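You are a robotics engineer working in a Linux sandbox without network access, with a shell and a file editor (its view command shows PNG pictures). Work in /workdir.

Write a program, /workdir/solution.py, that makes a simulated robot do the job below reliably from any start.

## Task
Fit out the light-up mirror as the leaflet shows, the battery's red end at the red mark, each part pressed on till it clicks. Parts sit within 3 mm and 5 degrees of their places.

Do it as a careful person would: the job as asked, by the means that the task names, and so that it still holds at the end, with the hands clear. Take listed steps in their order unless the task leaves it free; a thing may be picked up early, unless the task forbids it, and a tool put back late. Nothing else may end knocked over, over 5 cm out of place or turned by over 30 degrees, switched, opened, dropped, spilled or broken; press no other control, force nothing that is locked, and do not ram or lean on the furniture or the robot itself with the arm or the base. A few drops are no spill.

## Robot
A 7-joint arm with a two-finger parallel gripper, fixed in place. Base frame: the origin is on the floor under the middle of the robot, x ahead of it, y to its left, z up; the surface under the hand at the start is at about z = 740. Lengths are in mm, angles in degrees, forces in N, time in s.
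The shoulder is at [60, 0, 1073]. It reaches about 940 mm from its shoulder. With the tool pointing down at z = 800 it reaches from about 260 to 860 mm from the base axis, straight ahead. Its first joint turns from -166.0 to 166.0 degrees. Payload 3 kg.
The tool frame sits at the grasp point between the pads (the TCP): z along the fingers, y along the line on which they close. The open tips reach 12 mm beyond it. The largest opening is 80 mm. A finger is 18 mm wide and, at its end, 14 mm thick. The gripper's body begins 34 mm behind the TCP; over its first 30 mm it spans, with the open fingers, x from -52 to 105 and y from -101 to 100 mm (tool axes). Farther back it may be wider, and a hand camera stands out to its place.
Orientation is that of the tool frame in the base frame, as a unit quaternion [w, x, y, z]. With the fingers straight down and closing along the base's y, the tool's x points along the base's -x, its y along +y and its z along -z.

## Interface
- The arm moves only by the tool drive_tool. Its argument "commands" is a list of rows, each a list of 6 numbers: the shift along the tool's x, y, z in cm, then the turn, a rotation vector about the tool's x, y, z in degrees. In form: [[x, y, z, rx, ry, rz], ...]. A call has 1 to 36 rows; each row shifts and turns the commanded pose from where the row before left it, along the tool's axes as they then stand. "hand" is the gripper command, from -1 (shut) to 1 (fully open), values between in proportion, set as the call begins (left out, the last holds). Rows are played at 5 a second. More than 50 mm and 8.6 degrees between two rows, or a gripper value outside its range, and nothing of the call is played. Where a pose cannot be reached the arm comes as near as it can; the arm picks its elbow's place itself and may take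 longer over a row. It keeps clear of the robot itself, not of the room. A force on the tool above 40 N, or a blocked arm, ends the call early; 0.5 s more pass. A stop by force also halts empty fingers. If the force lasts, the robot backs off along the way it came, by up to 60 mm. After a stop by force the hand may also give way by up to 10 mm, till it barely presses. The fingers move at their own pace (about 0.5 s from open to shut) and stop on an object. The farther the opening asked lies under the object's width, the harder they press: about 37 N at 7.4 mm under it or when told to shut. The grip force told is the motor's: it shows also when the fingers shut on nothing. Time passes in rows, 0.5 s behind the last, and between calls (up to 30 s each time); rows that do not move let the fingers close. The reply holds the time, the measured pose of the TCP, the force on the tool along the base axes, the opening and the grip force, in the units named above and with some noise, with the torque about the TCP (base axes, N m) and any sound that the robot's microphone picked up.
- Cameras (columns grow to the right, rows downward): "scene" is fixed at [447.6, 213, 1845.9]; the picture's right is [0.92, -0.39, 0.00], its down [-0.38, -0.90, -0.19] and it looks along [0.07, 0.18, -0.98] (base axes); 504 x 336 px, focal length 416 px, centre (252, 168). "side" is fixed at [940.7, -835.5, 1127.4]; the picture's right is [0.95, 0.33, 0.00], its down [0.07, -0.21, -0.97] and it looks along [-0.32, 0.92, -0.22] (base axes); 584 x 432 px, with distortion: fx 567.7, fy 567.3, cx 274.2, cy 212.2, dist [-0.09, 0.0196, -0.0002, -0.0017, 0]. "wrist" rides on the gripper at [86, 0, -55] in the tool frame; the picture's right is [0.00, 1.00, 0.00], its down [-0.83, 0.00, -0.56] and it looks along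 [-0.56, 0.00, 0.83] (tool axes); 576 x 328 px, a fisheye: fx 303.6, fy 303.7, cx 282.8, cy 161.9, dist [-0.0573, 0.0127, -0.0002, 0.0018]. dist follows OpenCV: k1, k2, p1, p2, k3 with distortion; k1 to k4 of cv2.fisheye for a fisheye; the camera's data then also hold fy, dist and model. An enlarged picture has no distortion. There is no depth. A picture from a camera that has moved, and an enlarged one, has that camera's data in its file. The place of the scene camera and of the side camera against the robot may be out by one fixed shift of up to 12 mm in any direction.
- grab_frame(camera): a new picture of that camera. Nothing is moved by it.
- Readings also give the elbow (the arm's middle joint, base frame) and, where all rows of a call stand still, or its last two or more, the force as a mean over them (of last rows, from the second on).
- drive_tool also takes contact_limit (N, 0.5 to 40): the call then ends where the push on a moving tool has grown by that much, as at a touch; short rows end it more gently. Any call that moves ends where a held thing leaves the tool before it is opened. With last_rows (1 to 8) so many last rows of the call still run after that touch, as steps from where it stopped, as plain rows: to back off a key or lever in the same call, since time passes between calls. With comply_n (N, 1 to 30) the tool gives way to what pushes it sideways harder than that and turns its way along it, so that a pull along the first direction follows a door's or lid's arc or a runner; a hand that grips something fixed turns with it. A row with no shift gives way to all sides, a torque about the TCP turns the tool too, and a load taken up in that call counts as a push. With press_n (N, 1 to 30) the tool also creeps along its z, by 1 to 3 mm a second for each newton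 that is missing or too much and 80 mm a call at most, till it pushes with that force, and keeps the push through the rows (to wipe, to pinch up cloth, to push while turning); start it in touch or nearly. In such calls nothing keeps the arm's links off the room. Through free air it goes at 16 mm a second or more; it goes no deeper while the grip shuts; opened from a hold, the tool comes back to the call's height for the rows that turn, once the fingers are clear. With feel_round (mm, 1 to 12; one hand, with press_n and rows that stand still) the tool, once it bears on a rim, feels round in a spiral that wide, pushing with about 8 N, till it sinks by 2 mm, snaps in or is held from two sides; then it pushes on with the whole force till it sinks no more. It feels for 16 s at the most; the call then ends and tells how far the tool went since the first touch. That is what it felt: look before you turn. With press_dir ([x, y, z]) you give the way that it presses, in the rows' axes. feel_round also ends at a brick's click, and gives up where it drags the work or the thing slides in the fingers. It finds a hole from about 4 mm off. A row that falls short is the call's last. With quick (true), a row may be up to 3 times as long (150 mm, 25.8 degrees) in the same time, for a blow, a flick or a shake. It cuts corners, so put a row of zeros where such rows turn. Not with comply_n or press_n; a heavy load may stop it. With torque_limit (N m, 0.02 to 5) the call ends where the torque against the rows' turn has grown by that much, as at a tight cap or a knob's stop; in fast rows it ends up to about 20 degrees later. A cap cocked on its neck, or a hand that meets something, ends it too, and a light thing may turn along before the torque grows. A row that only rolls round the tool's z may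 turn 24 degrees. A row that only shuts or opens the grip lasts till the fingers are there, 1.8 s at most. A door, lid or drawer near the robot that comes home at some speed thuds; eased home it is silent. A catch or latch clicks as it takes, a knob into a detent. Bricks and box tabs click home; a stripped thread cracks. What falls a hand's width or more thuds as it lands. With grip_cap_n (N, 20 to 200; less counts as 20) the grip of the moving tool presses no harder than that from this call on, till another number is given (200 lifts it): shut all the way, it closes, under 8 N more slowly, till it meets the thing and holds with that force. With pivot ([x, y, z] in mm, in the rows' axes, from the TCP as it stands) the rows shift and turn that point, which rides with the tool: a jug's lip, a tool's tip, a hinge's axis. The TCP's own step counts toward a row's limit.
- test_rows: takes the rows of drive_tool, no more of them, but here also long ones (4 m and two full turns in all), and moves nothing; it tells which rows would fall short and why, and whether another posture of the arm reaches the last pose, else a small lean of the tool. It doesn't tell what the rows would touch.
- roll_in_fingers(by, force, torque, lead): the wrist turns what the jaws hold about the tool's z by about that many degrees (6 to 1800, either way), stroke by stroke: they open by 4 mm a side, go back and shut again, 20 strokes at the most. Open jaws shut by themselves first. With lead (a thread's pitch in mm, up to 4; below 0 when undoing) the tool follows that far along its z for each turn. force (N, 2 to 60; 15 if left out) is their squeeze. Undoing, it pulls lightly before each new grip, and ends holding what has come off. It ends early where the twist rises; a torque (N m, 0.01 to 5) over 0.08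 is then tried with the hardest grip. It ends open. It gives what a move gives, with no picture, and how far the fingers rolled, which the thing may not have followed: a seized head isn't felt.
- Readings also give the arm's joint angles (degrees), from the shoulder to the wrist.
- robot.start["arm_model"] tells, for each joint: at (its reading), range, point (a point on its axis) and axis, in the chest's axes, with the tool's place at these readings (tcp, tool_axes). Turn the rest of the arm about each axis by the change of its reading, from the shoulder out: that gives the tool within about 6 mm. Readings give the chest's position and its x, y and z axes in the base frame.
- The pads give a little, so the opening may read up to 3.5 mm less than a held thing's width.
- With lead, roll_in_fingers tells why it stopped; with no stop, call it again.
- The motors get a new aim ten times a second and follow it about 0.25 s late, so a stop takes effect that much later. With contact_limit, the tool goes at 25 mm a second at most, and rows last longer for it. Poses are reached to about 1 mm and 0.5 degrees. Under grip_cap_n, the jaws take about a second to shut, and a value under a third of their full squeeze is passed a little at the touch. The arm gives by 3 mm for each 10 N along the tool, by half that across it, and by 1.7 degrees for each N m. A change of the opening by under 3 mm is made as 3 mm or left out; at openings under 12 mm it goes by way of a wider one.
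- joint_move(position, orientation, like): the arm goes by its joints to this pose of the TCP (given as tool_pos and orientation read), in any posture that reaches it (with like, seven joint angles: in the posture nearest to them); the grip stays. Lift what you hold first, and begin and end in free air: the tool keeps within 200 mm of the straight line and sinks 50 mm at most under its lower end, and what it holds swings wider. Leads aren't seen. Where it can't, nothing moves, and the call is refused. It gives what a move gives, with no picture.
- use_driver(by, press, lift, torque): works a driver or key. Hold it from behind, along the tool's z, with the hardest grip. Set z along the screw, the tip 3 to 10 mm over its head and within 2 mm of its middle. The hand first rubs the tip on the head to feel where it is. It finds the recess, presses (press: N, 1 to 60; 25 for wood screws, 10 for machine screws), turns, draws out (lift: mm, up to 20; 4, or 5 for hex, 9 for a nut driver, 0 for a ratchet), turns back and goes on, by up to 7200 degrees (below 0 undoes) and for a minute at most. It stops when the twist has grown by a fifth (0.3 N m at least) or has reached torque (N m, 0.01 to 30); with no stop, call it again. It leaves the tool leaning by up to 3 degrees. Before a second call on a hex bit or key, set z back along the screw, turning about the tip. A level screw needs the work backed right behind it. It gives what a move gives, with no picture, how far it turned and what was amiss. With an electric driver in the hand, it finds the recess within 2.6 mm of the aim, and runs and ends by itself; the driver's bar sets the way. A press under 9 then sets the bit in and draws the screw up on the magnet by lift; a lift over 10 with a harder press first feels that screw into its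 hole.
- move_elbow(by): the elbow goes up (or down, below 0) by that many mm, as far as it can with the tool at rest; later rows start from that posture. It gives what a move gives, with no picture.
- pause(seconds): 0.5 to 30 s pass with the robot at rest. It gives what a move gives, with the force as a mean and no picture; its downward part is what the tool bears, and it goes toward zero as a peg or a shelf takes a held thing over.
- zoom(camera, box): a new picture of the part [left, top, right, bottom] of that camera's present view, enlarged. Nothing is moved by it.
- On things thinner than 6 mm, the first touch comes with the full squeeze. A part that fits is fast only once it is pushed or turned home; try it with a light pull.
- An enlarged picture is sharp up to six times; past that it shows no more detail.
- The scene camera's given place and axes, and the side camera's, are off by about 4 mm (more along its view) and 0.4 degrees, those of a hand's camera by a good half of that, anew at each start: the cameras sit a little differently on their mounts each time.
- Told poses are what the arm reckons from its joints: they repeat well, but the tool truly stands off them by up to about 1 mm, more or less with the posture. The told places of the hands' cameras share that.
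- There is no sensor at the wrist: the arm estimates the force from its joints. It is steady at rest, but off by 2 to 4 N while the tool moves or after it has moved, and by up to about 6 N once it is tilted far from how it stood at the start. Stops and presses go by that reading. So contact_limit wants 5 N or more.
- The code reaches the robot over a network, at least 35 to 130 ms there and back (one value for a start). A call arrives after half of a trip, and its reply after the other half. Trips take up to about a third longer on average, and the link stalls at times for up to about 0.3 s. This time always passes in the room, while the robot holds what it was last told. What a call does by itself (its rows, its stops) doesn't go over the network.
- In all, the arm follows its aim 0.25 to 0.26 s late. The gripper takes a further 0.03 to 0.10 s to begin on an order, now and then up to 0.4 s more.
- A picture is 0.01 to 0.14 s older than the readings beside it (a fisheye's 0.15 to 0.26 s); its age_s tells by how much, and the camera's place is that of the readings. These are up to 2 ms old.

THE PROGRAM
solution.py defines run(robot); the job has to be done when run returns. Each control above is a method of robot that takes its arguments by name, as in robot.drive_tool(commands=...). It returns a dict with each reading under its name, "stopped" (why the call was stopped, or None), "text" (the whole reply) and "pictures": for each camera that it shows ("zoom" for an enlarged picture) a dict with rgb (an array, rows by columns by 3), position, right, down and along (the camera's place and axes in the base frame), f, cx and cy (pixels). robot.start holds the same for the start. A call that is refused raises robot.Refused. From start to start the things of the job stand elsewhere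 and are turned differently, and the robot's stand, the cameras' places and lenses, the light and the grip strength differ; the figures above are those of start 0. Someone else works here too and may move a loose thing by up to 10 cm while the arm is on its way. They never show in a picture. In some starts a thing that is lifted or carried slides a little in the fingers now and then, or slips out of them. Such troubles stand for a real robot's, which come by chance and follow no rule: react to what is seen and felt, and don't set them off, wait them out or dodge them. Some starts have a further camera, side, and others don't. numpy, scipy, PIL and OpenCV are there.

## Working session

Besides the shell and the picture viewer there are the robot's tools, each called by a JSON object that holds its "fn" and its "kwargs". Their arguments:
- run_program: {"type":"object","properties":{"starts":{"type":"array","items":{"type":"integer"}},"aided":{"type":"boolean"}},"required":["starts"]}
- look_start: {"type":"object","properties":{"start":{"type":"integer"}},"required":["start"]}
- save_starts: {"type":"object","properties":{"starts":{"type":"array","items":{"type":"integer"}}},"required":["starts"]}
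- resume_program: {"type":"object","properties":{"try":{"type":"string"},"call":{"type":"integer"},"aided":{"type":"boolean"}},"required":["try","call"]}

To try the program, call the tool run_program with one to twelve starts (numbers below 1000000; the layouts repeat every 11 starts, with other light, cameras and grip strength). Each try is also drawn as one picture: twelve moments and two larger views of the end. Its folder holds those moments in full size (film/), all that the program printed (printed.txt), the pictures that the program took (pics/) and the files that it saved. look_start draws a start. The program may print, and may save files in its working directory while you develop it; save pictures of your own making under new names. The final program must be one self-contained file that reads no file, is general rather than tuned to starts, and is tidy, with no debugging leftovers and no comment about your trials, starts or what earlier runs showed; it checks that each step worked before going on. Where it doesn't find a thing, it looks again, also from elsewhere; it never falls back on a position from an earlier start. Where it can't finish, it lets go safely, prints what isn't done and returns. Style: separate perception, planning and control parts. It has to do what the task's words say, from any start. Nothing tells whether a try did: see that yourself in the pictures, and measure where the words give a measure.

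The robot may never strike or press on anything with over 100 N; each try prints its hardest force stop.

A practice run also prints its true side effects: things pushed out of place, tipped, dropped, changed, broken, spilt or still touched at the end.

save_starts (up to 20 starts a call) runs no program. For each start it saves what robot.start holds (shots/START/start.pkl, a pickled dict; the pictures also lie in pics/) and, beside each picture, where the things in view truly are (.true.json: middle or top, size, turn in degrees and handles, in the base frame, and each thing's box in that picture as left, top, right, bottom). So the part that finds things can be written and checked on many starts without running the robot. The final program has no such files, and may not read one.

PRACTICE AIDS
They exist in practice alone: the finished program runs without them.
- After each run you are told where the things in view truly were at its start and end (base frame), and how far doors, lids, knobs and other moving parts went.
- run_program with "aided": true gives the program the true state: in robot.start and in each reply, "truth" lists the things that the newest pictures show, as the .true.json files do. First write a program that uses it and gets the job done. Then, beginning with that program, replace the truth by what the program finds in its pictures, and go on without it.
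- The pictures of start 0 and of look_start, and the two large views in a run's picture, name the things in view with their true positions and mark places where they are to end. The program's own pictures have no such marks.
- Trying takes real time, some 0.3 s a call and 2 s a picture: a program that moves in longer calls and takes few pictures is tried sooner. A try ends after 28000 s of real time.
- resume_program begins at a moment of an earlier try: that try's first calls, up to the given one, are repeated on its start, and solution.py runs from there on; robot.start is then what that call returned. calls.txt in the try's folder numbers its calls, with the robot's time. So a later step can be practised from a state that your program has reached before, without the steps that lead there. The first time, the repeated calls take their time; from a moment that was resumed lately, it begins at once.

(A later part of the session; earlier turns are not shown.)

```bash
cd /workdir && cat src/33_survey.py src/34_closeups.py
```

```text
def filled(mask):
    return ndimage.binary_fill_holes(mask)


def opened(mask, size):
    return cv2.morphologyEx(mask.astype(np.uint8), cv2.MORPH_OPEN, np.ones((size, size))) > 0


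def widened(mask, size):
    return cv2.dilate(mask.astype(np.uint8), np.ones((2 * int(size) + 1,) * 2)) > 0


def find_table(camera):
    """Points all over the table, which is the hull of the large warm-coloured areas."""
    red, _, blue = np.moveaxis(np.log(camera.tone + 8), -1, 0)
    warm = cv2.threshold(np.clip((red - blue) * 250, 0, 255).astype(np.uint8), 0, 1, cv2.THRESH_OTSU)[1]
    labels, _ = ndimage.label(opened(warm, 5))
    areas = np.bincount(labels.ravel(), minlength=2)[1:]
    wood = np.isin(labels, 1 + np.flatnonzero(areas >= 0.25 * areas.max()))
    top = cv2.fillConvexPoly(np.zeros_like(warm), cv2.convexHull(cv2.findNonZero(wood.astype(np.uint8))), 1)
    return camera.hit(np.argwhere(top[::3, ::3])[:, ::-1] * 3 + 0.5, TABLE_TOP)


class View:
    """A picture of the table from above, sorted into colour classes by comparison with the wood."""

    def __init__(self, camera, table, blockers=()):
        self.camera = camera
        self.scale = camera.scale_at(camera.hit(camera.size / 2, TABLE_TOP))
        self.table = self.cover(table).astype(np.uint8)
        self.clear = self.table > 0
        for cloud in blockers:
            self.clear &= ~self.cover(cloud)
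        red, green, blue = np.moveaxis(np.log(camera.tone + 8), -1, 0)
        wood = np.abs(red - blue - np.percentile((red - blue)[self.clear], 80)) < 0.2
        u, v, light = (band - np.median(band[wood & self.clear]) for band in (red - green, green - blue, green))
        self.redness = u - 0.55 * v
        self.classes = np.select(
            [self.redness > 0.25, (v - 1.8 * u > 0.22) & (v > -0.12), u + v < -0.85, u + v > -0.29,
             (camera.tone[..., :2] > 235).all(-1), light > 0.28],
            [RED, YELLOW, BLUE, WOOD, GLARE, WHITE], DARK).astype(np.uint8)

    def cover(self, points):
        """The pixels that a convex cloud of points covers."""
        mask, points = np.zeros(self.camera.size[::-1], np.uint8), points[self.camera.depth(points) > 20]
        return (cv2.fillConvexPoly(mask, silhouette(self.camera, points), 1) if len(points) else mask) > 0

    def at(self, points, image=None):
        """The classes seen at points, or another image's values; 0 outside the picture."""
        image = self.classes if image is None else image
        pixels = np.floor(self.camera.project(points)).astype(int)
        inside = pixels.clip(0, self.camera.size - 1)
        return image[inside[..., 1], inside[..., 0]] * (inside == pixels).all(-1)

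    def learn_frame(self, frame):
        """Sets the frame's own tint apart from white, so that a globe on it stands out."""
        pale = self.cover(frame.hull) & (self.classes == WHITE)
        if pale.any():
            tint = cv2.GaussianBlur(self.redness, (0, 0), 1.5)
            self.classes[pale & (tint > np.median(tint[pale]) - 0.035)] = PINK

    def patches(self, kind, allowed):
        """Pixels at the middles of patches that have the kind's colour and breadth."""
        mask = cv2.morphologyEx((self.classes & kind.colour > 0).astype(np.uint8), cv2.MORPH_CLOSE, np.ones((3, 3)))
        mask = (filled(mask & self.table) if kind.breadth[1] > 20 else mask) & allowed
        coarse = max(1, int(kind.breadth[0] * self.scale / 5))
        radius = cv2.distanceTransform(np.pad(mask[::coarse, ::coarse], 1).astype(np.uint8), cv2.DIST_L2, 5)
        radius = radius[1:-1, 1:-1] * coarse / self.scale
        spread = kind.breadth[0] * self.scale / coarse
        smooth = cv2.GaussianBlur(radius, (0, 0), spread)
        peaks = (smooth == ndimage.maximum_filter(smooth, 2 * int(spread) + 3))
        return np.argwhere(peaks & (radius > kind.breadth[0]) & (radius < kind.breadth[1]))[:, ::-1] * coarse + 0.5

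    def likeness(self, thing, shifts):
        """How well the colours in and round the thing match it, for each of the shifts."""
        shape, camera = thing.kind.shape, self.camera
        facing = (unit(apply(inverse(thing.pose), camera.eye) - shape.points) * shape.normals).sum(1)
        area = np.cumsum(shape.areas * facing.clip(0) * (facing > 0.25) * (shape.paints != ANY))
        chosen = np.searchsorted(area, (np.arange(151) + 0.5) / 151 * area[-1])
        seen = self.at(apply(thing.pose, shape.points[chosen]) + shifts[:, None])
        inside = np.where(seen == 0, 0.7, seen & shape.paints[chosen] > 0).mean(1)
        outline = camera.project(apply(thing.pose, shape.hull[::len(shape.hull) // 150 + 1]))
        outline = outline[ConvexHull(outline).vertices]
        outline = np.vstack([outline, outline[:1]])
        length = np.r_[0, np.cumsum(np.linalg.norm(np.diff(outline, axis=0), axis=1))]
        ring = np.stack([np.interp(np.linspace(0, length[-1], 60), length, line) for line in outline.T], 1)
        ring += unit(ring - ring.mean(0)) * self.scale * (2 + 0.04 * thing.kind.size.max())
        ring = camera.hit(ring, thing.middle[2]) + shifts[:, None]
        spill = (self.at(ring) & thing.kind.colour > 0) & (self.at(ring, self.table) > 0)
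        return inside - 0.6 * spill.mean(1)

    def match(self, kind, rest, spot, yaws):
        """The best likeness of the kind lying near the spot, and the thing that gives it."""
        reach, swing = 0.35 * kind.size.max(), 180 / len(yaws)
        for _ in range(3):
            shifts = lattice(*[np.linspace(-reach, reach, 7)] * 2, [0])
            scores = np.array([self.likeness(Thing(kind, flat(*spot, yaw) @ rest), shifts) for yaw in yaws])
            row, column = np.unravel_index(scores.argmax(), scores.shape)
            spot, yaw = spot + shifts[column], yaws[row]
            yaws = yaw + swing * np.linspace(-1, 1, 5) if len(yaws) > 1 else yaws
            reach, swing = reach / 3, swing / 2
        return scores.max(), Thing(kind, flat(*spot, yaw) @ rest)

    def candidates(self, kind, allowed, surface=lambda pixel: TABLE_TOP):
        """Where the kind seems to lie, likeliest first."""
        found = []
        for pixel in self.patches(kind, allowed):
            for rest in kind.rests[:2]:
                floor = surface(pixel)
                spot = np.r_[self.camera.hit(pixel, floor + apply(rest, kind.middle)[2])[:2], floor]
                period = 180 if len(kind.spins) in (2, 4) else 360
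                yaws = [0] if Thing(kind, rest).stands_round else np.arange(0, period, period / 16)
                found.append(self.match(kind, rest, spot, yaws))
        return sorted(found, key=lambda entry: -entry[0])


def find_frame(view, fitted):
    """The frame, told from its likenesses and turned the right way by its edges; else None."""
    tried = []
    for _, rough in view.candidates(FRAME, view.clear)[:3]:
        for spin in FRAME.spins:
            tried.append(locate(view.camera, Thing(FRAME, rough.pose @ turn(Z, spin)), 24, 8, fitted=fitted, rounds=4))
    frame, quality = max(tried, key=lambda entry: entry[1], default=(None, 0))
    return frame if quality > 0.45 else None


def find_rack(view, allowed):
    for likeness, rough in view.candidates(RACK, allowed)[:1]:
        if likeness > 0.7:
            return locate(view.camera, rough, 8, 5)[0]
    return None


def find_leaflet(view, allowed):
    """The leaning sheet whose foot, laid along a side of the largest pale patch, covers it best."""
    labels, count = ndimage.label(opened(filled((view.classes != WOOD) & allowed), int(50 * view.scale)))
    if not count:
        return None
    patch = labels == 1 + np.argmax(ndimage.sum(view.classes == WHITE, labels, range(1, count + 1)))
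    outline = cv2.convexHull(cv2.findNonZero(patch.astype(np.uint8)))
    corners = view.camera.hit(cv2.approxPolyDP(outline, 8 * view.scale, True)[:, 0], TABLE_TOP)
    tried = []
    for a, b in zip(corners, np.roll(corners, 1, axis=0)):
        yaw = bearing(b - a) + 180 * (np.cross(b - a, corners.mean(0) - a)[2] < 0)
        for along in np.linspace(-0.5, 0.5, 5) * (LEAFLET.size[0] - np.linalg.norm(b - a)):
            sheet = Thing(LEAFLET, flat(*(a + b) / 2, yaw) @ shift(along, 0, 0) @ LEAFLET.rests[0])
            sheet.pose = shift(*sheet.middle - apply(sheet.pose, [0, -LEAFLET.size[1] / 2, 0])) @ sheet.pose
            sheet.pose[2, 3] = TABLE_TOP + LEAFLET.rests[0][2, 3]
            covered = view.cover(sheet.hull) & allowed
            tried.append(((covered & patch).sum() / (covered | patch).sum(), sheet))
    share, sheet = max(tried, key=lambda entry: entry[0])
    return locate(view.camera, sheet, 30, 6, rounds=4)[0] if share > 0.55 else None


def floor_under(point, platforms):
    """The height of the frame or the rack if the point is over one of them, else the table's."""
    for thing in platforms:
        if (np.abs(apply(inverse(thing.pose), point)[:2]) < thing.kind.size[:2] / 2).all():
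            return thing.pose[2, 3] + thing.kind.size[2]
    return TABLE_TOP


def reversed_part(part):
    """The part turned end for end about its widest place."""
    centre = shift(*apply(part.pose, Z * part.kind.waist))
    return Thing(part.kind, centre @ turn(Z, 180) @ inverse(centre) @ part.pose)


def either_way(camera, part, reach, swing, blockers=(), rounds=3):
    """Like locate, but a round part that lies on its side may also point the other way."""
    tried = [locate(camera, part, reach, swing, blockers, rounds=rounds)]
    if part.kind.round and not part.stands_round:
        other, quality = locate(camera, reversed_part(tried[0][0]), 3, 15, blockers, rounds=rounds)
        tried.append((other, quality - 0.04))
    return max(tried, key=lambda entry: entry[1])


def find_parts(view, wanted, allowed, platforms, refuted=()):
    """The loose parts in view, at most as many of each kind as are wanted.

    Refuted parts are earlier sightings that a closer look did not bear out.
    """
    def surface(pixel):
        return floor_under(view.camera.hit(pixel, TABLE_TOP + DECK + 10), platforms)

    tried = []
    for kind in PARTS:
        for likeness, rough in view.candidates(kind, allowed, surface) if wanted[kind] else ():
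            if likeness > 0.55 and np.linalg.norm(rough.middle[:2]) < REACH:
                part, quality = either_way(view.camera, rough, 3, 12, rounds=2)
                doubt = sum(other.kind is kind and overlap(part, other) for other in refuted)
                tried.append((likeness + 0.7 * quality + 0.2 * (part.rest == 0) - 0.25 * min(doubt, 2), part))
    parts = []
    for score, part in sorted(tried, key=lambda entry: -entry[0]):
        more = sum(other.kind is part.kind for other in parts) < wanted[part.kind]
        if score > 1.05 and more and not any(overlap(part, other) for other in parts):
            parts.append(part)
    return parts


def overlap(part, other):
    return np.linalg.norm(part.middle - other.middle) < 0.42 * (part.kind.size.min() + other.kind.size.min())


def find_clutter(view, allowed):
    """Points over whatever else stands on the table; what is broad or runs off it counts as tall."""
    labels, _ = ndimage.label(opened((view.classes != WOOD) & allowed, int(9 * view.scale) + 1))
    at_the_edge = widened(view.table == 0, 20 * view.scale) & opened(labels > 0, int(22 * view.scale))
    broad = np.isin(labels, labels[at_the_edge | opened(labels > 0, int(45 * view.scale))])
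    pixels = np.argwhere(labels[::2, ::2]) * 2
    points = view.camera.hit(pixels[:, ::-1], TABLE_TOP)
    return points + np.where(broad[tuple(pixels.T)], 330, 45)[:, None] * Z


def sight_parts(view, layout, refuted):
    """The loose parts that a view shows; the frame and the rack are searched for those still missing."""
    platforms = [thing for thing in (layout.frame, layout.rack) if thing]
    view.learn_frame(layout.frame)
    allowed = view.clear & ~view.cover(layout.leaflet.hull) if layout.leaflet else view.clear
    raised_area = np.any([view.cover(thing.hull) for thing in platforms], 0)
    wanted = {kind: len(layout.empty_seats(kind)) for kind in PARTS}
    for shape, T in FITTINGS + layout.on_frame():
        allowed = allowed & ~view.cover(apply(layout.frame.pose @ T, shape.hull))
    parts = find_parts(view, wanted, allowed & ~raised_area, platforms, refuted)
    for part in parts:
        wanted[part.kind] -= 1
    more = find_parts(view, wanted, allowed & raised_area, platforms, refuted)
    return parts + [part for part in more if not any(overlap(part, other) for other in parts)]


def read_layout(view, layout, refuted):
    """Brings the layout up to date with a view of the whole table; False if it shows no frame."""
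    frame = find_frame(view, layout.on_frame())
    if frame is None:
        return False
    if layout.frame is None or np.abs(frame.hull - layout.frame.hull).max() > 3:
        layout.frame = frame
    allowed = view.clear & ~view.cover(frame.hull)
    layout.leaflet = find_leaflet(view, allowed) or layout.leaflet
    layout.rack = find_rack(view, allowed) or layout.rack
    layout.loose = sight_parts(view, layout, refuted)
    for thing in (layout.leaflet, layout.rack, *layout.loose, *(layout.seated(*entry) for entry in layout.fitted)):
        allowed = allowed & ~view.cover(thing.hull) if thing else allowed
    layout.clutter = find_clutter(view, ~widened(~allowed, 3 * view.scale))
    return True
MARKED = 0.035   # the least marking of a face that has a label or a hollow


def about(point, motion):
    """The motion, with its turns taken about the point."""
    return lambda x: shift(*point) @ motion(x) @ shift(*-point)


def red_end_ahead(camera, battery):
    """Whether the battery's red end is where its pose has it."""
    ends = battery.middle + np.outer([22, -22], battery.pose[:3, 0]) + 10 * Z
    red, _, blue = sample(camera.tone, camera.project(ends[:, None] + lattice(*[[-2, 0, 2]] * 2, [0]))).mean(1).T
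    return red[0] / (blue[0] + 8) > red[1] / (blue[1] + 8)


def facing(camera, part):
    """How squarely the part's top (above zero) or its underside (below) faces the camera."""
    return unit(camera.eye - part.middle) @ part.pose[:3, 2]


def marking(camera, part):
    """How strongly the top or the underside, whichever faces the camera, is marked."""
    xs, ys = (spaced(-far, far, 0.5) for far in part.kind.telltale[1:])
    face = lattice(xs, ys, [np.sign(facing(camera, part)) * part.kind.size[2] / 2]) + part.kind.middle
    tone = sample(camera.tone, camera.project(apply(part.pose, face))).mean(1).reshape(len(xs), -1)
    return np.percentile(ndimage.gaussian_gradient_magnitude(np.log(tone + 12), 1.5), 95)


def right_way_up(camera, part):
    """The part, turned over if the marks on the face that the camera sees say so."""
    side = facing(camera, part)
    if abs(side) < 0.35 or (marking(camera, part) > MARKED) == (side * part.kind.telltale[0] > 0):
        return part
    centre = shift(*part.kind.middle)
    return Thing(part.kind, part.pose @ centre @ turn(Y if part.kind.round else X, 180) @ inverse(centre))


def locate_rolled(camera, globe, reach, blockers):
    """Like locate for a globe that has come to rest on its dome, at whatever tilt."""
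    centre = pose(globe.pose[:3, :3], globe.pose[:3, 3])

    def motion(x):
        return shift(*x[:2], 0) @ centre @ screw([0, 0, 0, x[2], x[3], 0]) @ inverse(centre)

    x, quality = fit_edges(camera, [globe.solid], motion, [reach, reach, 25, 20], blockers, rounds=4)
    axis = (motion(x) @ globe.pose)[:3, 2]
    found = flat(*(motion(x) @ globe.pose)[:3, 3], bearing(axis)) @ turn(Y, np.degrees(np.arccos(axis[2])))
    return Thing(GLOBE, found), quality


def examine(camera, part, blockers):
    """The part as a close picture shows it, however it lies, and how well the picture bears that out."""
    kind, tried = part.kind, [either_way(camera, part, 9, 25, blockers)]
    if tried[0][1] < (0.85 if kind is GLOBE else 0.7):
        spot = [*part.middle[:2], part.floor]
        for rest in kind.rests if kind is GLOBE else kind.rests[:2]:
            yaws = [0] if Thing(kind, rest).stands_round else range(0, 360 if kind.round else 180, 45)
            for other in (Thing(kind, flat(*spot, yaw) @ rest) for yaw in yaws):
                other, quality = (locate_rolled(camera, other, 12, blockers) if other.rest > 1 else
                                  locate(camera, other, 12, 25, blockers))
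                tried.append((other, quality - 0.03 - 0.04 * (other.rest == 1)))
    found, quality = max(tried, key=lambda entry: entry[1])
    if kind is BATTERY and not red_end_ahead(camera, found):
        found = reversed_part(found)
    return right_way_up(camera, found) if kind.telltale else found, quality


def track_frame(camera, layout, near, blockers):
    """The frame's pose as seen from close by, most exact near a point, and the fit's quality."""
    motion = about(near, lambda x: flat(*x))
    solids, starts = solids_of(layout.frame, layout.on_frame()), lattice([-4, 0, 4], [-4, 0, 4], [0], [-1.2, 0, 1.2])
    x, quality = track(camera, solids, motion, [0.8, 0.8, 0.35, 0.2], starts, blockers)
    return motion(x) @ layout.frame.pose, quality


def track_held(camera, part, tool, gap):
    """Where a part sits between the pads, along which it can slide and turn, and the fit's quality."""
    centre, blockers = tool @ shift(0, 0, PAD_CENTRE), [apply(tool, finger) for finger in fingers(gap)]
    offset = apply(inverse(centre), part.middle)

    def motion(x):
        return centre @ shift(*offset) @ screw([*x[:3], 0, x[3], 0]) @ shift(*-offset) @ inverse(centre)

    slides = lattice(spaced(-7, 7, 3.6), [0], spaced(-7, 7, 3.6), spaced(-27, 27, 9))
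    turns = [[*apply(turn(Y, angle), offset) - offset, angle] for angle in spaced(-99, 99, 9)]
    x, quality = track(camera, [part.solid], motion, [0.6, 0.4, 0.6, 1.5], [*slides, *turns], blockers)
    return motion(x) @ part.pose, quality


def seat_offset(camera, part, blockers):
    """How a part stands off its seat, into which it may be only partly sunk, and the fit's quality."""
    play = part.kind.entry / 2
    x, quality = track(camera, [(part.kind.head, part.pose)], lambda x: shift(*x + play * Z), [0.6, 0.6, 1.5],
                       lattice([0], [0], spaced(-play, play, 9)), blockers)
    return x + play * Z, quality


def frame_marks(camera, frame, blockers):
    """Points of the frame, in its own axes, and the pixels at which a picture shows them; else None."""
    rough, _ = locate(camera, frame, 25, 4, blockers, rounds=4)
    motion = about(rough.middle, screw)
    x, quality = fit_edges(camera, solids_of(rough), motion, [2, 2, 4, 0.7, 0.7, 0.5], blockers, rounds=2)
    seen = Thing(FRAME, motion(x) @ rough.pose)
    points = visible_edges(camera, solids_of(seen), blockers)[0][::12]
    return (apply(inverse(seen.pose), points), camera.project(points)) if quality > 0.45 else None


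def solve_mounting(sightings, frame, mount):
    """The error in the hand camera's told place, the frame, and the worst picture's misfit in pixels.

    Each sighting holds the tool's pose, the camera, and the frame's marks with their pixels.
    """
    def unpack(x):
        return mount @ screw(x[:6]) @ inverse(mount), sliding(frame)(x[6:]) @ frame.pose

    def misses(x):
        error, T = unpack(x)
        return [camera.project(apply(tool @ inverse(error) @ inverse(tool) @ T, points)) - pixels
                for tool, camera, points, pixels in sightings]

    def residuals(x):
        return np.r_[np.concatenate([miss.ravel() / len(miss) ** 0.5 for miss in misses(x)]), x[:3] / 6, x[3:6]]

    x = optimize.least_squares(residuals, np.zeros(9)).x
    error, T = unpack(x)
    return error, Thing(FRAME, T), max(np.sqrt((miss ** 2).mean()) for miss in misses(x))


def solve_scene(camera, frame, rough):
    """The change of the scene camera's pose that makes it see the frame where that truly is."""
    motion = about(rough.middle, lambda x: flat(*x))
    x, _ = fit_edges(camera, solids_of(rough), motion, [6, 6, 18, 1], rounds=4)
    return frame.pose @ inverse(motion(x) @ rough.pose)
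```

```bash
cd /workdir && cat src/42_planner.py; cat dev/hooks.py dev/flip.py
```

```text
RELEASE = 7   # how much wider than a part the fingers open to let it go


class Terrain:
    """The height of whatever stands on the table, on a grid."""

    CELL = 2.0

    def __init__(self, layout, without=None):
        things = [layout.rack, layout.leaflet, *layout.loose, *(layout.seated(*entry) for entry in layout.fitted)]
        if layout.leaflet:
            ridge = shift(*apply(layout.leaflet.pose, Y * LEAFLET.size[1] / 2))
            things.append(Thing(LEAFLET, ridge @ turn(Z, 180) @ inverse(ridge) @ layout.leaflet.pose))
        frame = solids_of(layout.frame) if layout.frame else []
        points = np.vstack([layout.table[:1], layout.clutter, *(apply(T, shape.points) for shape, T in frame), *(
            apply(thing.pose, thing.kind.shape.points) + 2 * Z for thing in things if thing and thing is not without)])
        self.corner = points[:, :2].min(0) - 80
        self.count = ((np.ptp(points[:, :2], axis=0) + 160) / self.CELL).astype(int)
        heights = np.full(self.count, TABLE_TOP, np.float32)
        np.maximum.at(heights, self.cells(points), points[:, 2].astype(np.float32))
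        self.maps = {0: heights}

    def cells(self, points):
        cells = ((points[..., :2] - self.corner) / self.CELL).astype(int).clip(0, self.count - 1)
        return cells[..., 0], cells[..., 1]

    def under(self, points, margin):
        """The greatest height within the margin of each point."""
        if margin not in self.maps:
            reach = int(margin / self.CELL)
            form = cv2.MORPH_ELLIPSE if 1 < reach < 10 else cv2.MORPH_RECT
            self.maps[margin] = cv2.dilate(self.maps[0], cv2.getStructuringElement(form, (2 * reach + 1,) * 2))
        return self.maps[margin][self.cells(points)]

    def clearance(self, poses, cloud, margin, floor=TABLE_TOP):
        """How far the cloud could sink at each pose before it touches anything."""
        gaps = []
        for batch in np.array_split(poses, len(poses) // 100 + 1):
            points = cloud @ batch[:, :3, :3].transpose(0, 2, 1) + batch[:, None, :3, 3]
            gaps.append((points[..., 2] - np.maximum(self.under(points, margin), floor)).min(1))
        return np.concatenate(gaps)


@dataclass(eq=False)
class Grasp:
    hold: np.ndarray   # the tool's pose in the part's axes
    width: float       # the part's width once it sits squarely between the pads
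    span: float        # its extent between the fingers as they come down
    cost: float


@dataclass(eq=False)
class Move:
    """Taking a part and either fitting it or, with no seat, laying it down for a better grasp."""
    cost: float
    part: Thing
    grasp: Grasp
    gap: float
    pick: np.ndarray
    put: np.ndarray = None
    seat: tuple = None


def off_the_floor(tool, gap):
    """The pose, raised just enough for the hand to clear z = 0."""
    return raised(tool, max(0.0, 1.2 - apply(tool, hand(gap))[:, 2].min()))


def squared(hold, planned):
    """A hold once the pads have centred the part and turned it flat against themselves."""
    offset = inverse(planned) @ hold
    return planned @ screw([offset[0, 3], 0, offset[2, 3], 0, np.degrees(np.arcsin(offset[0, 2])), 0])


def grasps(kind, rest, height, yaw_step=90, rolls=(0,), offsets=(0,)):
    """Grasps at a height on the part's z, or end to end at its middle, for one way of lying."""
    lying, found = kind.rests[rest], []
    yaws = range(0, 360, 180 if Thing(kind, lying).stands_round else yaw_step)
    pitches = 0, -15, 15, -30, 30, -42, -50 if kind is LAMP else -54
    for yaw, pitch, roll, offset in lattice(yaws, pitches, rolls, offsets):
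        closing = np.abs(heading(yaw + 90) @ lying[:3, :3])
        endwise = closing[2] > 0.7
        tool = tool_pose(apply(lying, kind.middle if endwise else Z * height), yaw, pitch, roll)
        tool = tool @ shift(offset, 0, -PAD_CENTRE)
        width, points = kind.size[closing > 0.4].min(), apply(inverse(tool) @ lying, kind.shape.points[::3])
        span = max(width, 2 * np.abs(points[np.abs(points[:, 0]) < 11, 1]).max())
        cost = abs(pitch) / (5 if kind in (BUTTON, KNOB) else 40) + abs(roll) / 4 + abs(offset) / 3 + 12 * (1 - closing.max())
        cost += 2 * endwise + 0.6 * (closing[0] > 0.7)
        if span < 72:
            found.append(Grasp(inverse(lying) @ off_the_floor(tool, span + 7), width, round(span), cost))
    return found


@cache
def fitting_grasps(kind, rest):
    """The grasps that leave the hand upright enough to press the part on."""
    return [grasp for grasp in grasps(kind, rest, kind.grip)
            if abs(grasp.hold[2, 1]) < 0.05 and -31 < pitch_of(grasp.hold) < 41]


@cache
def carrying_grasps(kind, rest, tier):
    """Grasps for moving a part elsewhere: square ones, skewed ones, or also rolled and off-centre."""
    return grasps(kind, rest, kind.waist, *[(), (15,), (15, (0, -12, 12), (0, -4, 4))][tier])


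def layings(kind, grasp):
    """The ways of lying in which a part so held can be put down, each with the tool's pose for it."""
    tools = [(rest, lying @ turn(Z, spin) @ grasp.hold)
             for rest, lying in enumerate(kind.rests) for spin in ((0, 180) if kind.round else (0,))]
    return [(rest, tool) for rest, tool in tools if abs(tool[2, 1]) < 0.3 and -56 < pitch_of(tool) < 41]


@cache
def righting_grasps(kind, rest):
    """The grasps with which a part can be put down nearer to upright than it lay."""
    return [grasp for grasp in carrying_grasps(kind, rest, 0)
            if any(kind.rests[other][2, 2] > kind.rests[rest][2, 2] + 0.5 for other, _ in layings(kind, grasp))]


class Planner:
    """Chooses grasps, seats and routes that keep the hand clear and the arm at ease."""

    def __init__(self, kinematics, layout):
        self.kinematics, self.layout = kinematics, layout
        self.failed = []   # tool poses that the arm failed to get to

    def rate(self, poses, gap, terrain):
        """The cost of having the tool at each pose; infinite where it can't be."""
        poses = np.asarray(poses)
        cost = np.full(len(poses), np.inf)
        free = terrain.clearance(poses, hand(gap), 2) > 0.3
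        if not free.any():
            return cost
        poses, tips = poses[free], np.vstack(fingers(gap))
        q, strain = self.kinematics.solve(poses)
        cost[free] = strain + self.arm_risk(q, terrain)
        for tool in self.failed:
            cost[free] += 4 * (np.linalg.norm(poses[:, :2, 3] - tool[:2, 3], axis=1) < 50) * (
                np.linalg.norm(poses[:, :3, :3] - tool[:3, :3], axis=(1, 2)) < 0.3)
        for margin, weight in ((4, 1.5), (8, 0.7), (16, 0.3)):
            cost[free] += weight * (terrain.clearance(poses, tips, margin) < 0.3)
            cost[free] += 2 * weight * (1 - terrain.clearance(poses, GRIPPER_BODY, margin) / 5).clip(0, 1)
        return cost

    def arm_risk(self, q, terrain):
        """Infinite where the arm would come down on something, or the wrist on the robot's stand."""
        centres, radii = self.kinematics.spheres(q)
        low = (centres[..., 2] - radii < terrain.under(centres, 60))[:, 1:].any(1)
        near = (self.kinematics.radius(centres) - radii)[:, 4:].min(1)
        return np.where(low | (near < 140), np.inf, 3 * (1 - (near - 140) / 60).clip(0, 1))

    def picks(self, part, choices, terrain):
        """The moves that take the part where it lies by one of the grasps, the best first."""
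        spins, moves = part.kind.spins if part.stands_round else [0], []
        for span in {grasp.span for grasp in choices}:
            group = [grasp for grasp in choices if grasp.span == span]
            poses = np.array([[part.pose @ turn(Z, spin) @ grasp.hold for spin in spins] for grasp in group])
            for spare, penalty in ((13, 0), (6, 0.8)):
                costs = self.rate(poses.reshape(-1, 4, 4), span + spare, terrain).reshape(len(group), -1) + penalty
                moves += [Move(grasp.cost + row.min(), part, grasp, span + spare, tools[row.argmin()])
                          for grasp, row, tools in zip(group, costs, poses) if row.min() < np.inf]
        return sorted(moves, key=lambda move: move.cost)

    def seating(self, kind, seat, grasp, terrain):
        """The cost and the tool's pose of the best way to fit a part held by this grasp."""
        poses = [self.layout.seated(kind, seat).pose @ turn(Z, spin) @ grasp.hold for spin in kind.spins]
        costs = self.rate(poses, grasp.width + RELEASE, terrain)
        return costs.min(), poses[costs.argmin()]

    def next_seat(self, kind):
        """The empty seat that is the hardest to get at, so that other parts don't block it."""
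        terrain = Terrain(self.layout)
        costs = {seat: min(self.seating(kind, seat, grasp, terrain)[0] for grasp in fitting_grasps(kind, 0))
                 for seat in self.layout.empty_seats(kind)}
        return max(costs, key=lambda seat: costs[seat] if costs[seat] < np.inf else -1)

    def next_move(self, parts, seat):
        """A move towards filling the seat, with the part nearest to the frame that is easy to take."""
        kind, terrain, moves = parts[0].kind, Terrain(self.layout), []
        seatings = [{grasp: self.seating(kind, seat, grasp, terrain) for grasp in fitting_grasps(kind, rest)}
                    for rest in range(len(kind.rests))]
        ease = min(cost for options in seatings for cost, _ in options.values())
        for part in sorted(parts, key=lambda part: np.linalg.norm(part.middle - self.layout.frame.middle)):
            terrain, options = Terrain(self.layout, part), seatings[part.rest]
            for move in self.picks(part, options, terrain):
                cost, put = options[move.grasp]
                moves.append(replace(move, cost=move.cost + cost, put=put, seat=seat))
            for tier, bearable in enumerate((4, 5, 8)):
                if all(move.cost > ease + bearable for move in moves):
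                    picks = self.picks(part, carrying_grasps(kind, part.rest, tier), terrain)[:8]
                    picks += self.picks(part, righting_grasps(kind, part.rest), terrain)[:4 * (tier == 1)]
                    moves += self.relayings(picks, seatings, terrain)
            if any(move.cost < ease + 6 for move in moves):
                break
        return min((move for move in moves if move.cost < np.inf), key=lambda move: move.cost, default=None)

    def free_spots(self, terrain):
        """Bare places well inside the table and within easy reach, each turned in every way."""
        spots = lattice(*[np.arange(-900, 901, 50)] * 2, [TABLE_TOP])
        radius, inset = self.kinematics.radius(spots), self.layout.inset(spots)
        spots = spots[(radius > 330) & (radius < 720) & (inset > 90) & (terrain.under(spots, 44) == TABLE_TOP)]
        spots = spots[np.argsort(np.linalg.norm(spots - self.layout.frame.middle, axis=1))[:40]]
        return np.array([flat(*spot, yaw) for spot in spots for yaw in range(0, 360, 30)]).reshape(-1, 4, 4)

    def onward(self, kind, rest, options, spots, terrain):
        """The cost of going on with a part laid at each spot: of fitting it, or else of righting it further."""
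        plans = [(cost + grasp.cost, grasp) for grasp, (cost, _) in options.items() if cost < np.inf]
        plans = plans or [(30 - 30 * kind.rests[rest][2, 2] + grasp.cost / 10, grasp) for grasp in righting_grasps(kind, rest)]
        return np.min([np.full(len(spots), np.inf), *(
            cost + self.rate(spots @ kind.rests[rest] @ grasp.hold, grasp.span + 13, terrain)
            for cost, grasp in sorted(plans, key=lambda plan: plan[0])[:2])], 0)

    def relayings(self, picks, seatings, terrain):
        """Moves that lay a part down where, and in such a way that, it can be taken for fitting."""
        spots, onward, moves = self.free_spots(terrain), {}, []
        for move in picks if len(spots) else ():
            kind = move.part.kind
            for rest, tool in layings(kind, move.grasp):
                if rest not in onward:
                    onward[rest] = self.onward(kind, rest, seatings[rest], spots, terrain)
                best = np.argsort(onward[rest])[:40]
                poses = spots[best] @ raised(off_the_floor(tool, move.gap), 0.3)
                costs = onward[rest][best] + self.rate(poses, move.gap, terrain) + 1 + (rest != move.part.rest)
                costs += np.linalg.norm(spots[best, :3, 3] - move.part.middle, axis=1) / 600
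                moves.append(replace(move, cost=move.cost + costs.min(), put=poses[costs.argmin()]))
        return moves

    def travel_height(self, poses, cloud, terrain):
        """The least height of the tool at which the cloud passes safely over everything."""
        floor = max([TABLE_TOP + GLOBE.size[1], *(self.layout.seated(*entry).hull[:, 2].max()
                                                   for entry in self.layout.fitted)])
        return poses[:, 2, 3] + 12 - terrain.clearance(poses, cloud, 24, floor)

    def aloft(self, tool, cloud):
        """The pose, raised if need be to a safe height."""
        return raised(tool, max(0, self.travel_height(tool[None], cloud, Terrain(self.layout))[0] - tool[2, 3]))

    def paths(self, start, goal):
        """Ways between two poses: straight or round the robot, turning either way and sooner or later."""
        f, ends = np.linspace(0, 1, 25), np.array([start, goal])
        places, yaws, pitches, rolls = ends[:, :3, 3], yaw_of(ends), pitch_of(ends), roll_of(ends)
        azimuths, radii = self.kinematics.azimuth(places), self.kinematics.radius(places)
        swings = [swing for swing in wrap(yaws[1] - yaws[0]) + np.array([0, -360, 360]) if abs(swing) < 420]
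        early, late, paths = (2 * f).clip(0, 1), (2 * f - 1).clip(0, 1), []
        for moved, turned in ((f, f), (early, late), (late, early)):
            straight = places[0] + np.outer(moved, places[1] - places[0])
            azimuth, radius = (np.interp(moved, [0, 1], pair) for pair in (azimuths, radii))
            curved = np.c_[(self.kinematics.shoulder + radius[:, None] * heading(azimuth))[:, :2], straight[:, 2]]
            tilts = np.interp(turned, [0, 1], pitches), np.interp(turned, [0, 0.25, 0.75, 1], np.insert(pitches, 1, [0, 0]))
            paths += [tool_pose(line, yaws[0] + turned * swing, tilt, np.interp(turned, [0, 1], rolls))
                      for line in (straight, curved) for swing in swings for tilt in tilts]
        return np.array(paths)

    def route(self, start, posture, goal, cloud, laden):
        """The poses of the best way across, at a safe height; None if the arm can follow none."""
        paths, terrain = self.paths(start, goal), Terrain(self.layout)
        for path in paths:
            path[:, 2, 3] = np.maximum(path[:, 2, 3], self.travel_height(path, cloud[::2], terrain).max())
        q, worst = np.tile(posture, (len(paths), 1)), np.zeros(len(paths))
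        for step in range(paths.shape[1]):
            q, reached = self.kinematics.refine(paths[:, step], q, 8 if 0 < step < 20 else 16)
            strain = np.where(reached, self.kinematics.strain(q), np.inf)
            worst = np.maximum(worst, strain + (self.arm_risk(q, terrain) if step else 0))
        length = np.linalg.norm(np.diff(paths[..., :3, :] * [300, 300, 300, 1], axis=1), axis=(2, 3)).sum(1)
        costs = 0.5 * worst + strain + length / 1000 + paths[:, :, 2, 3].max(1) / 200
        costs += laden * (1 - self.layout.inset(paths[:, :, :3, 3]).min(1) / 40).clip(0, 3)
        return paths[costs.argmin()] if costs.min() < np.inf else None

    def vantage(self, target, distance, mount, pitch, yaws, now):
        """The easiest pose, of those with these yaws, from which the hand's camera faces the target."""
        poses = []
        for yaw in yaws:
            tool = tool_pose(target, yaw, pitch)
            camera = tool @ mount
            poses.append(shift(*target - distance * camera[:3, 2] - camera[:3, 3]) @ tool)
        terrain, poses = Terrain(self.layout), np.array(poses)
        lifts = (self.travel_height(poses, hand(80), terrain) - poses[:, 2, 3]).clip(0)
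        poses[:, 2, 3] += lifts
        costs = self.rate(poses, 80, terrain) + lifts / 30 + np.abs(wrap(yaws - yaw_of(now))) / 400
        return poses[costs.argmin()] if costs.min() < np.inf else None

    def looking(self, pick):
        """A pose short of a grasp from which the hand's camera sees the part, as far back as is easy."""
        poses = [raised(pick @ shift(0, 0, -back), 15 + (45 - back) / 2) for back in (45, 22, 0)]
        return poses[np.argmin(self.kinematics.solve(poses)[1] + [0, 1.5, 3])]

    def poking(self, part):
        """The easiest pose that has the shut fingertips on top of the part."""
        top = np.r_[part.middle[:2], part.hull[:, 2].max() + FINGER[:, 2].max()]
        poses = [tool_pose(top, yaw) for yaw in range(0, 360, 15)]
        return poses[self.rate(poses, 0, Terrain(self.layout)).argmin()]

    def lookouts(self):
        """Places spread over the part of the table that the arm can reach, from side to side."""
        spots = lattice(*[np.arange(-880, 881, 220)] * 2, [TABLE_TOP])
        radius = self.kinematics.radius(spots)
        spots = spots[(radius > 250) & (radius < 860) & (self.layout.inset(spots) > -40)]
        return spots[np.argsort(self.kinematics.azimuth(spots))]

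    def parking(self, eye, tool, avoid=None):
        """A pose beside the table at which the arm hides little of it, if need be away from another."""
        kinematics, table = self.kinematics, self.layout.table[::12]
        table = table[kinematics.radius(table) < 900]
        azimuths, now = np.arange(-100.0, 101, 10), kinematics.azimuth(tool[:3, 3])
        poses = np.array([tool_pose([*(kinematics.shoulder + 400 * heading(a))[:2], 1020], a + 135) for a in azimuths])
        centres, radii = kinematics.spheres(kinematics.solve(poses)[0])
        centres, radii = np.hstack([centres, poses[:, None, :3, 3] + 60 * Z]), np.r_[radii, 115]
        off_ray = np.linalg.norm(np.cross((centres - eye)[:, :, None], unit(table - eye)), axis=-1)
        costs = (off_ray < radii[:, None] + 20).any(1).mean(1) + 2e-4 * np.abs(azimuths - now)
        if avoid is not None:
            costs += np.abs(azimuths - kinematics.azimuth(avoid[:3, 3])) < 70
        return poses[costs.argmin()]


# ---- development hooks ----
import pickle, time, traceback
_LOG, _J = [], {}
def _t(): return _J['job'].arm.state.get('time_s')
def _r(v, n=1): return np.round(np.asarray(v, float), n).tolist()
def _keep(tag, camera, **kw):
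    job = _J['job']
    _LOG.append(dict(tag=tag, t=_t(), jpg=cv2.imencode('.jpg', camera.rgb[..., ::-1], [cv2.IMWRITE_JPEG_QUALITY, 96])[1], pose=camera.pose.copy(), focal=camera.focal, centre=camera.centre,
                     tool=job.arm.tool, q_arm=job.arm.posture, gap=job.arm.gap, frame=None if job.layout.frame is None else job.layout.frame.pose.copy(), fitted=[(k.name, s) for k, s in job.layout.fitted], **kw))
    return len(_LOG) - 1
def _wrap(name, after):
    f = globals()[name]
    def g(*a, **k):
        r = f(*a, **k); after(r, *a, **k); return r
    globals()[name] = g
def _delta(A, B, axes, at):
    D = A @ inverse(B)
    return _r((apply(D, at) - at) @ axes), _r(Rotation.from_matrix(D[:3, :3]).as_rotvec(degrees=True) @ axes)
_wrap('examine', lambda r, c, p, b, *a: print('  #%d examine' % _keep('examine', c, kind=p.kind.name, prior=p.pose, found=r[0].pose, q=r[1]), p.kind.name, r[0].rest, _r(r[0].middle[:2]), 'moved', _r(r[0].middle - p.middle), round(angle_between(p.pose, r[0].pose)), 'q%.2f' % r[1]))
def _lvl(): return flat(0, 0, 0, yaw_of(_J['job'].arm.tool))[:3, :3]
_wrap('track_frame', lambda r, c, l, n, b, *a: print('  #%d frame' % _keep('frame', c, near=n, blockers=b, found=r[0], q=r[1]), *_delta(r[0], l.frame.pose, _lvl(), n), 'q%.2f' % r[1]))
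_wrap('track_held', lambda r, c, p, tool, gap, *a: print('  #%d held' % _keep('held', c, kind=p.kind.name, prior=p.pose, found=r[0], q=r[1]), *_delta(r[0], p.pose, _lvl(), p.middle), 'q%.2f' % r[1]))
_wrap('seat_offset', lambda r, c, p, b: print('  #%d sits' % _keep('sits', c, kind=p.kind.name, prior=p.pose, found=shift(*r[0]) @ p.pose, q=r[1]), _r(r[0] @ _lvl()), 'q%.2f' % r[1]))
_wrap('frame_marks', lambda r, c, f, b: print('  #%d marks' % _keep('marks', c, blockers=b), r is not None))
_wrap('solve_mounting', lambda r, *a: print('  mount', _r(r[0][:3, 3], 2), _r(Rotation.from_matrix(r[0][:3, :3]).as_rotvec(degrees=True), 2), 'frame', _r(r[1].middle), round(yaw_of(r[1].pose), 2), 'misfit %.2f' % r[2]))
_wrap('solve_scene', lambda r, c, f, g: print('  scene', *_delta(r, np.eye(4), np.eye(3), f.middle)))
_wrap('read_layout', lambda r, v, l, *a: print('  #%d survey' % _keep('survey', v.camera, table=l.table, things=[(t.kind.name, t.pose) for t in (l.frame, l.leaflet, l.rack, *l.loose) if t]), r, [sum(p.kind is k for p in l.loose) for k in PARTS], 'odd', [(p.kind.name, p.rest) for p in l.loose if p.rest], _r(l.frame.middle) if l.frame else None))
def _method(cls, name, before=None, after=None):
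    f = getattr(cls, name)
    def g(self, *a, **k):
        if before: before(self, *a, **k)
        r = f(self, *a, **k)
        if after: after(self, r, *a, **k)
        return r
    setattr(cls, name, g)
def _drove(self, r, rows, **o):
    s = self.state; goal = _J.get('goal')
    if s['stopped'] or s.get('heard') or 'feel_round' in o or (goal is not None and 'contact_limit' in o):
        where = _r((self.tool[:3, 3] - goal[:3, 3]) @ _lvl()) if goal is not None else s['tool_pos']
        stop = s['stopped'] or ''
        print('    ', {k: round(v, 1) for k, v in o.items()}, where, 'F', s['wrist_force'], 'gap', s['finger_gap'], s.get('heard') or '', 'stop' if 'contact_limit' in o and 'force' in stop and 'passed its limit' not in stop else stop[:200])
_method(Arm, 'drive', after=_drove)
_method(Job, '__init__', before=lambda self, robot: _J.update(job=self))
_method(Job, 'pick', before=lambda self, m: (_J.update(goal=None), print('t%.0f pick' % _t(), m.part.kind.name, _r(m.part.middle[:2], 0), 'pitch %.0f gap %.0f cost %.1f ->' % (pitch_of(m.pick), m.gap, m.cost), m.seat or _r(m.put[:2, 3], 0))), after=lambda self, r, m: print('   gap', self.arm.gap, self.arm.state['grip_force']))
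_method(Job, 'line_up', before=lambda self, m: _J.update(goal=None), after=lambda self, r, m: _J.update(goal=r))
_method(Job, 'let_go', before=lambda self: _J.update(goal=None))
_method(Job, 'fit', after=lambda self, r, m: _J.update(goal=None))
_method(Job, 'poke', before=lambda self, *a: print('  POKE'))
def _routed(self, r, *a):
    if r is None:
        print('  NOROUTE', len(_LOG), _r(np.degrees(a[1]), 0), _r(a[0][:3, 3], 0), _r(a[2][:3, 3], 0))
        L = self.layout
        _LOG.append(dict(tag='noroute', args=a, table=L.table, frame=L.frame.pose, clutter=L.clutter, tool=a[0], fitted=[(k.name, s) for k, s in L.fitted], things=[(t.kind.name, t.pose) for t in (L.frame, L.leaflet, L.rack, *L.loose) if t]))
_method(Planner, 'route', after=_routed)
_run = run
def run(robot):
    t0 = time.time(); c0 = time.process_time()
    try:
        _run(robot)
    except Exception:
        traceback.print_exc(); print(traceback.format_exc())
    finally:
        pickle.dump(_LOG, open('log.pkl', 'wb'))
        print(' ' * 2500 + '\nEND fitted', len(_J['job'].layout.fitted), 'sim %.0f real %.0f cpu %.0f' % (_t(), time.time() - t0, time.process_time() - c0))
_method(Arm, 'raise_elbow', before=lambda self, h: _J.update(e0=(self.state['elbow'][2], self.tool, self.state['joint angles'])), after=lambda self, r, h: print('  ELBOW', round(h), 'rose', round(self.state['elbow'][2] - _J['e0'][0]), 'tool', _r(self.tool[:3, 3] - _J['e0'][1][:3, 3]), _r(_J['e0'][2], 0), _r(self.state['joint angles'], 0), self.state['stopped'] or ''))
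_method(Arm, 'rub', before=lambda self, *a: print('  RUB'))
_wrap('marking', lambda r, c, p: print('     marking %.3f facing %.2f' % (r, facing(c, p))) if p.rest or (r > MARKED) != (p.kind is BATTERY) else None)

_fg, _rwu = fitting_grasps, right_way_up
def fitting_grasps(kind, rest): return [] if _J.get('sab') and rest else _fg(kind, rest)
def right_way_up(camera, part):
    r = _rwu(camera, part)
    if _J.get('sab'):
        print('     sabotage: would flip', r is not part)
        return part
    return r
def _only_small(self):
    self.take_stock()
    for kind in (BATTERY, COVER, BUTTON, KNOB):
        for part in self.loose(kind):
            part.pose = flat(*part.middle[:2], part.floor, bearing(part.pose[:3, 0])) @ kind.rests[-1]
        _J['sab'] = True
        self.persist(kind)
Job.run = _only_small
_method(Job, 'lay_down', after=lambda self, r, m: _J.update(sab=False) if r.rest == 0 else None)
_method(Job, 'survey', before=lambda self, *a, **k: _J.update(sab=False))
```

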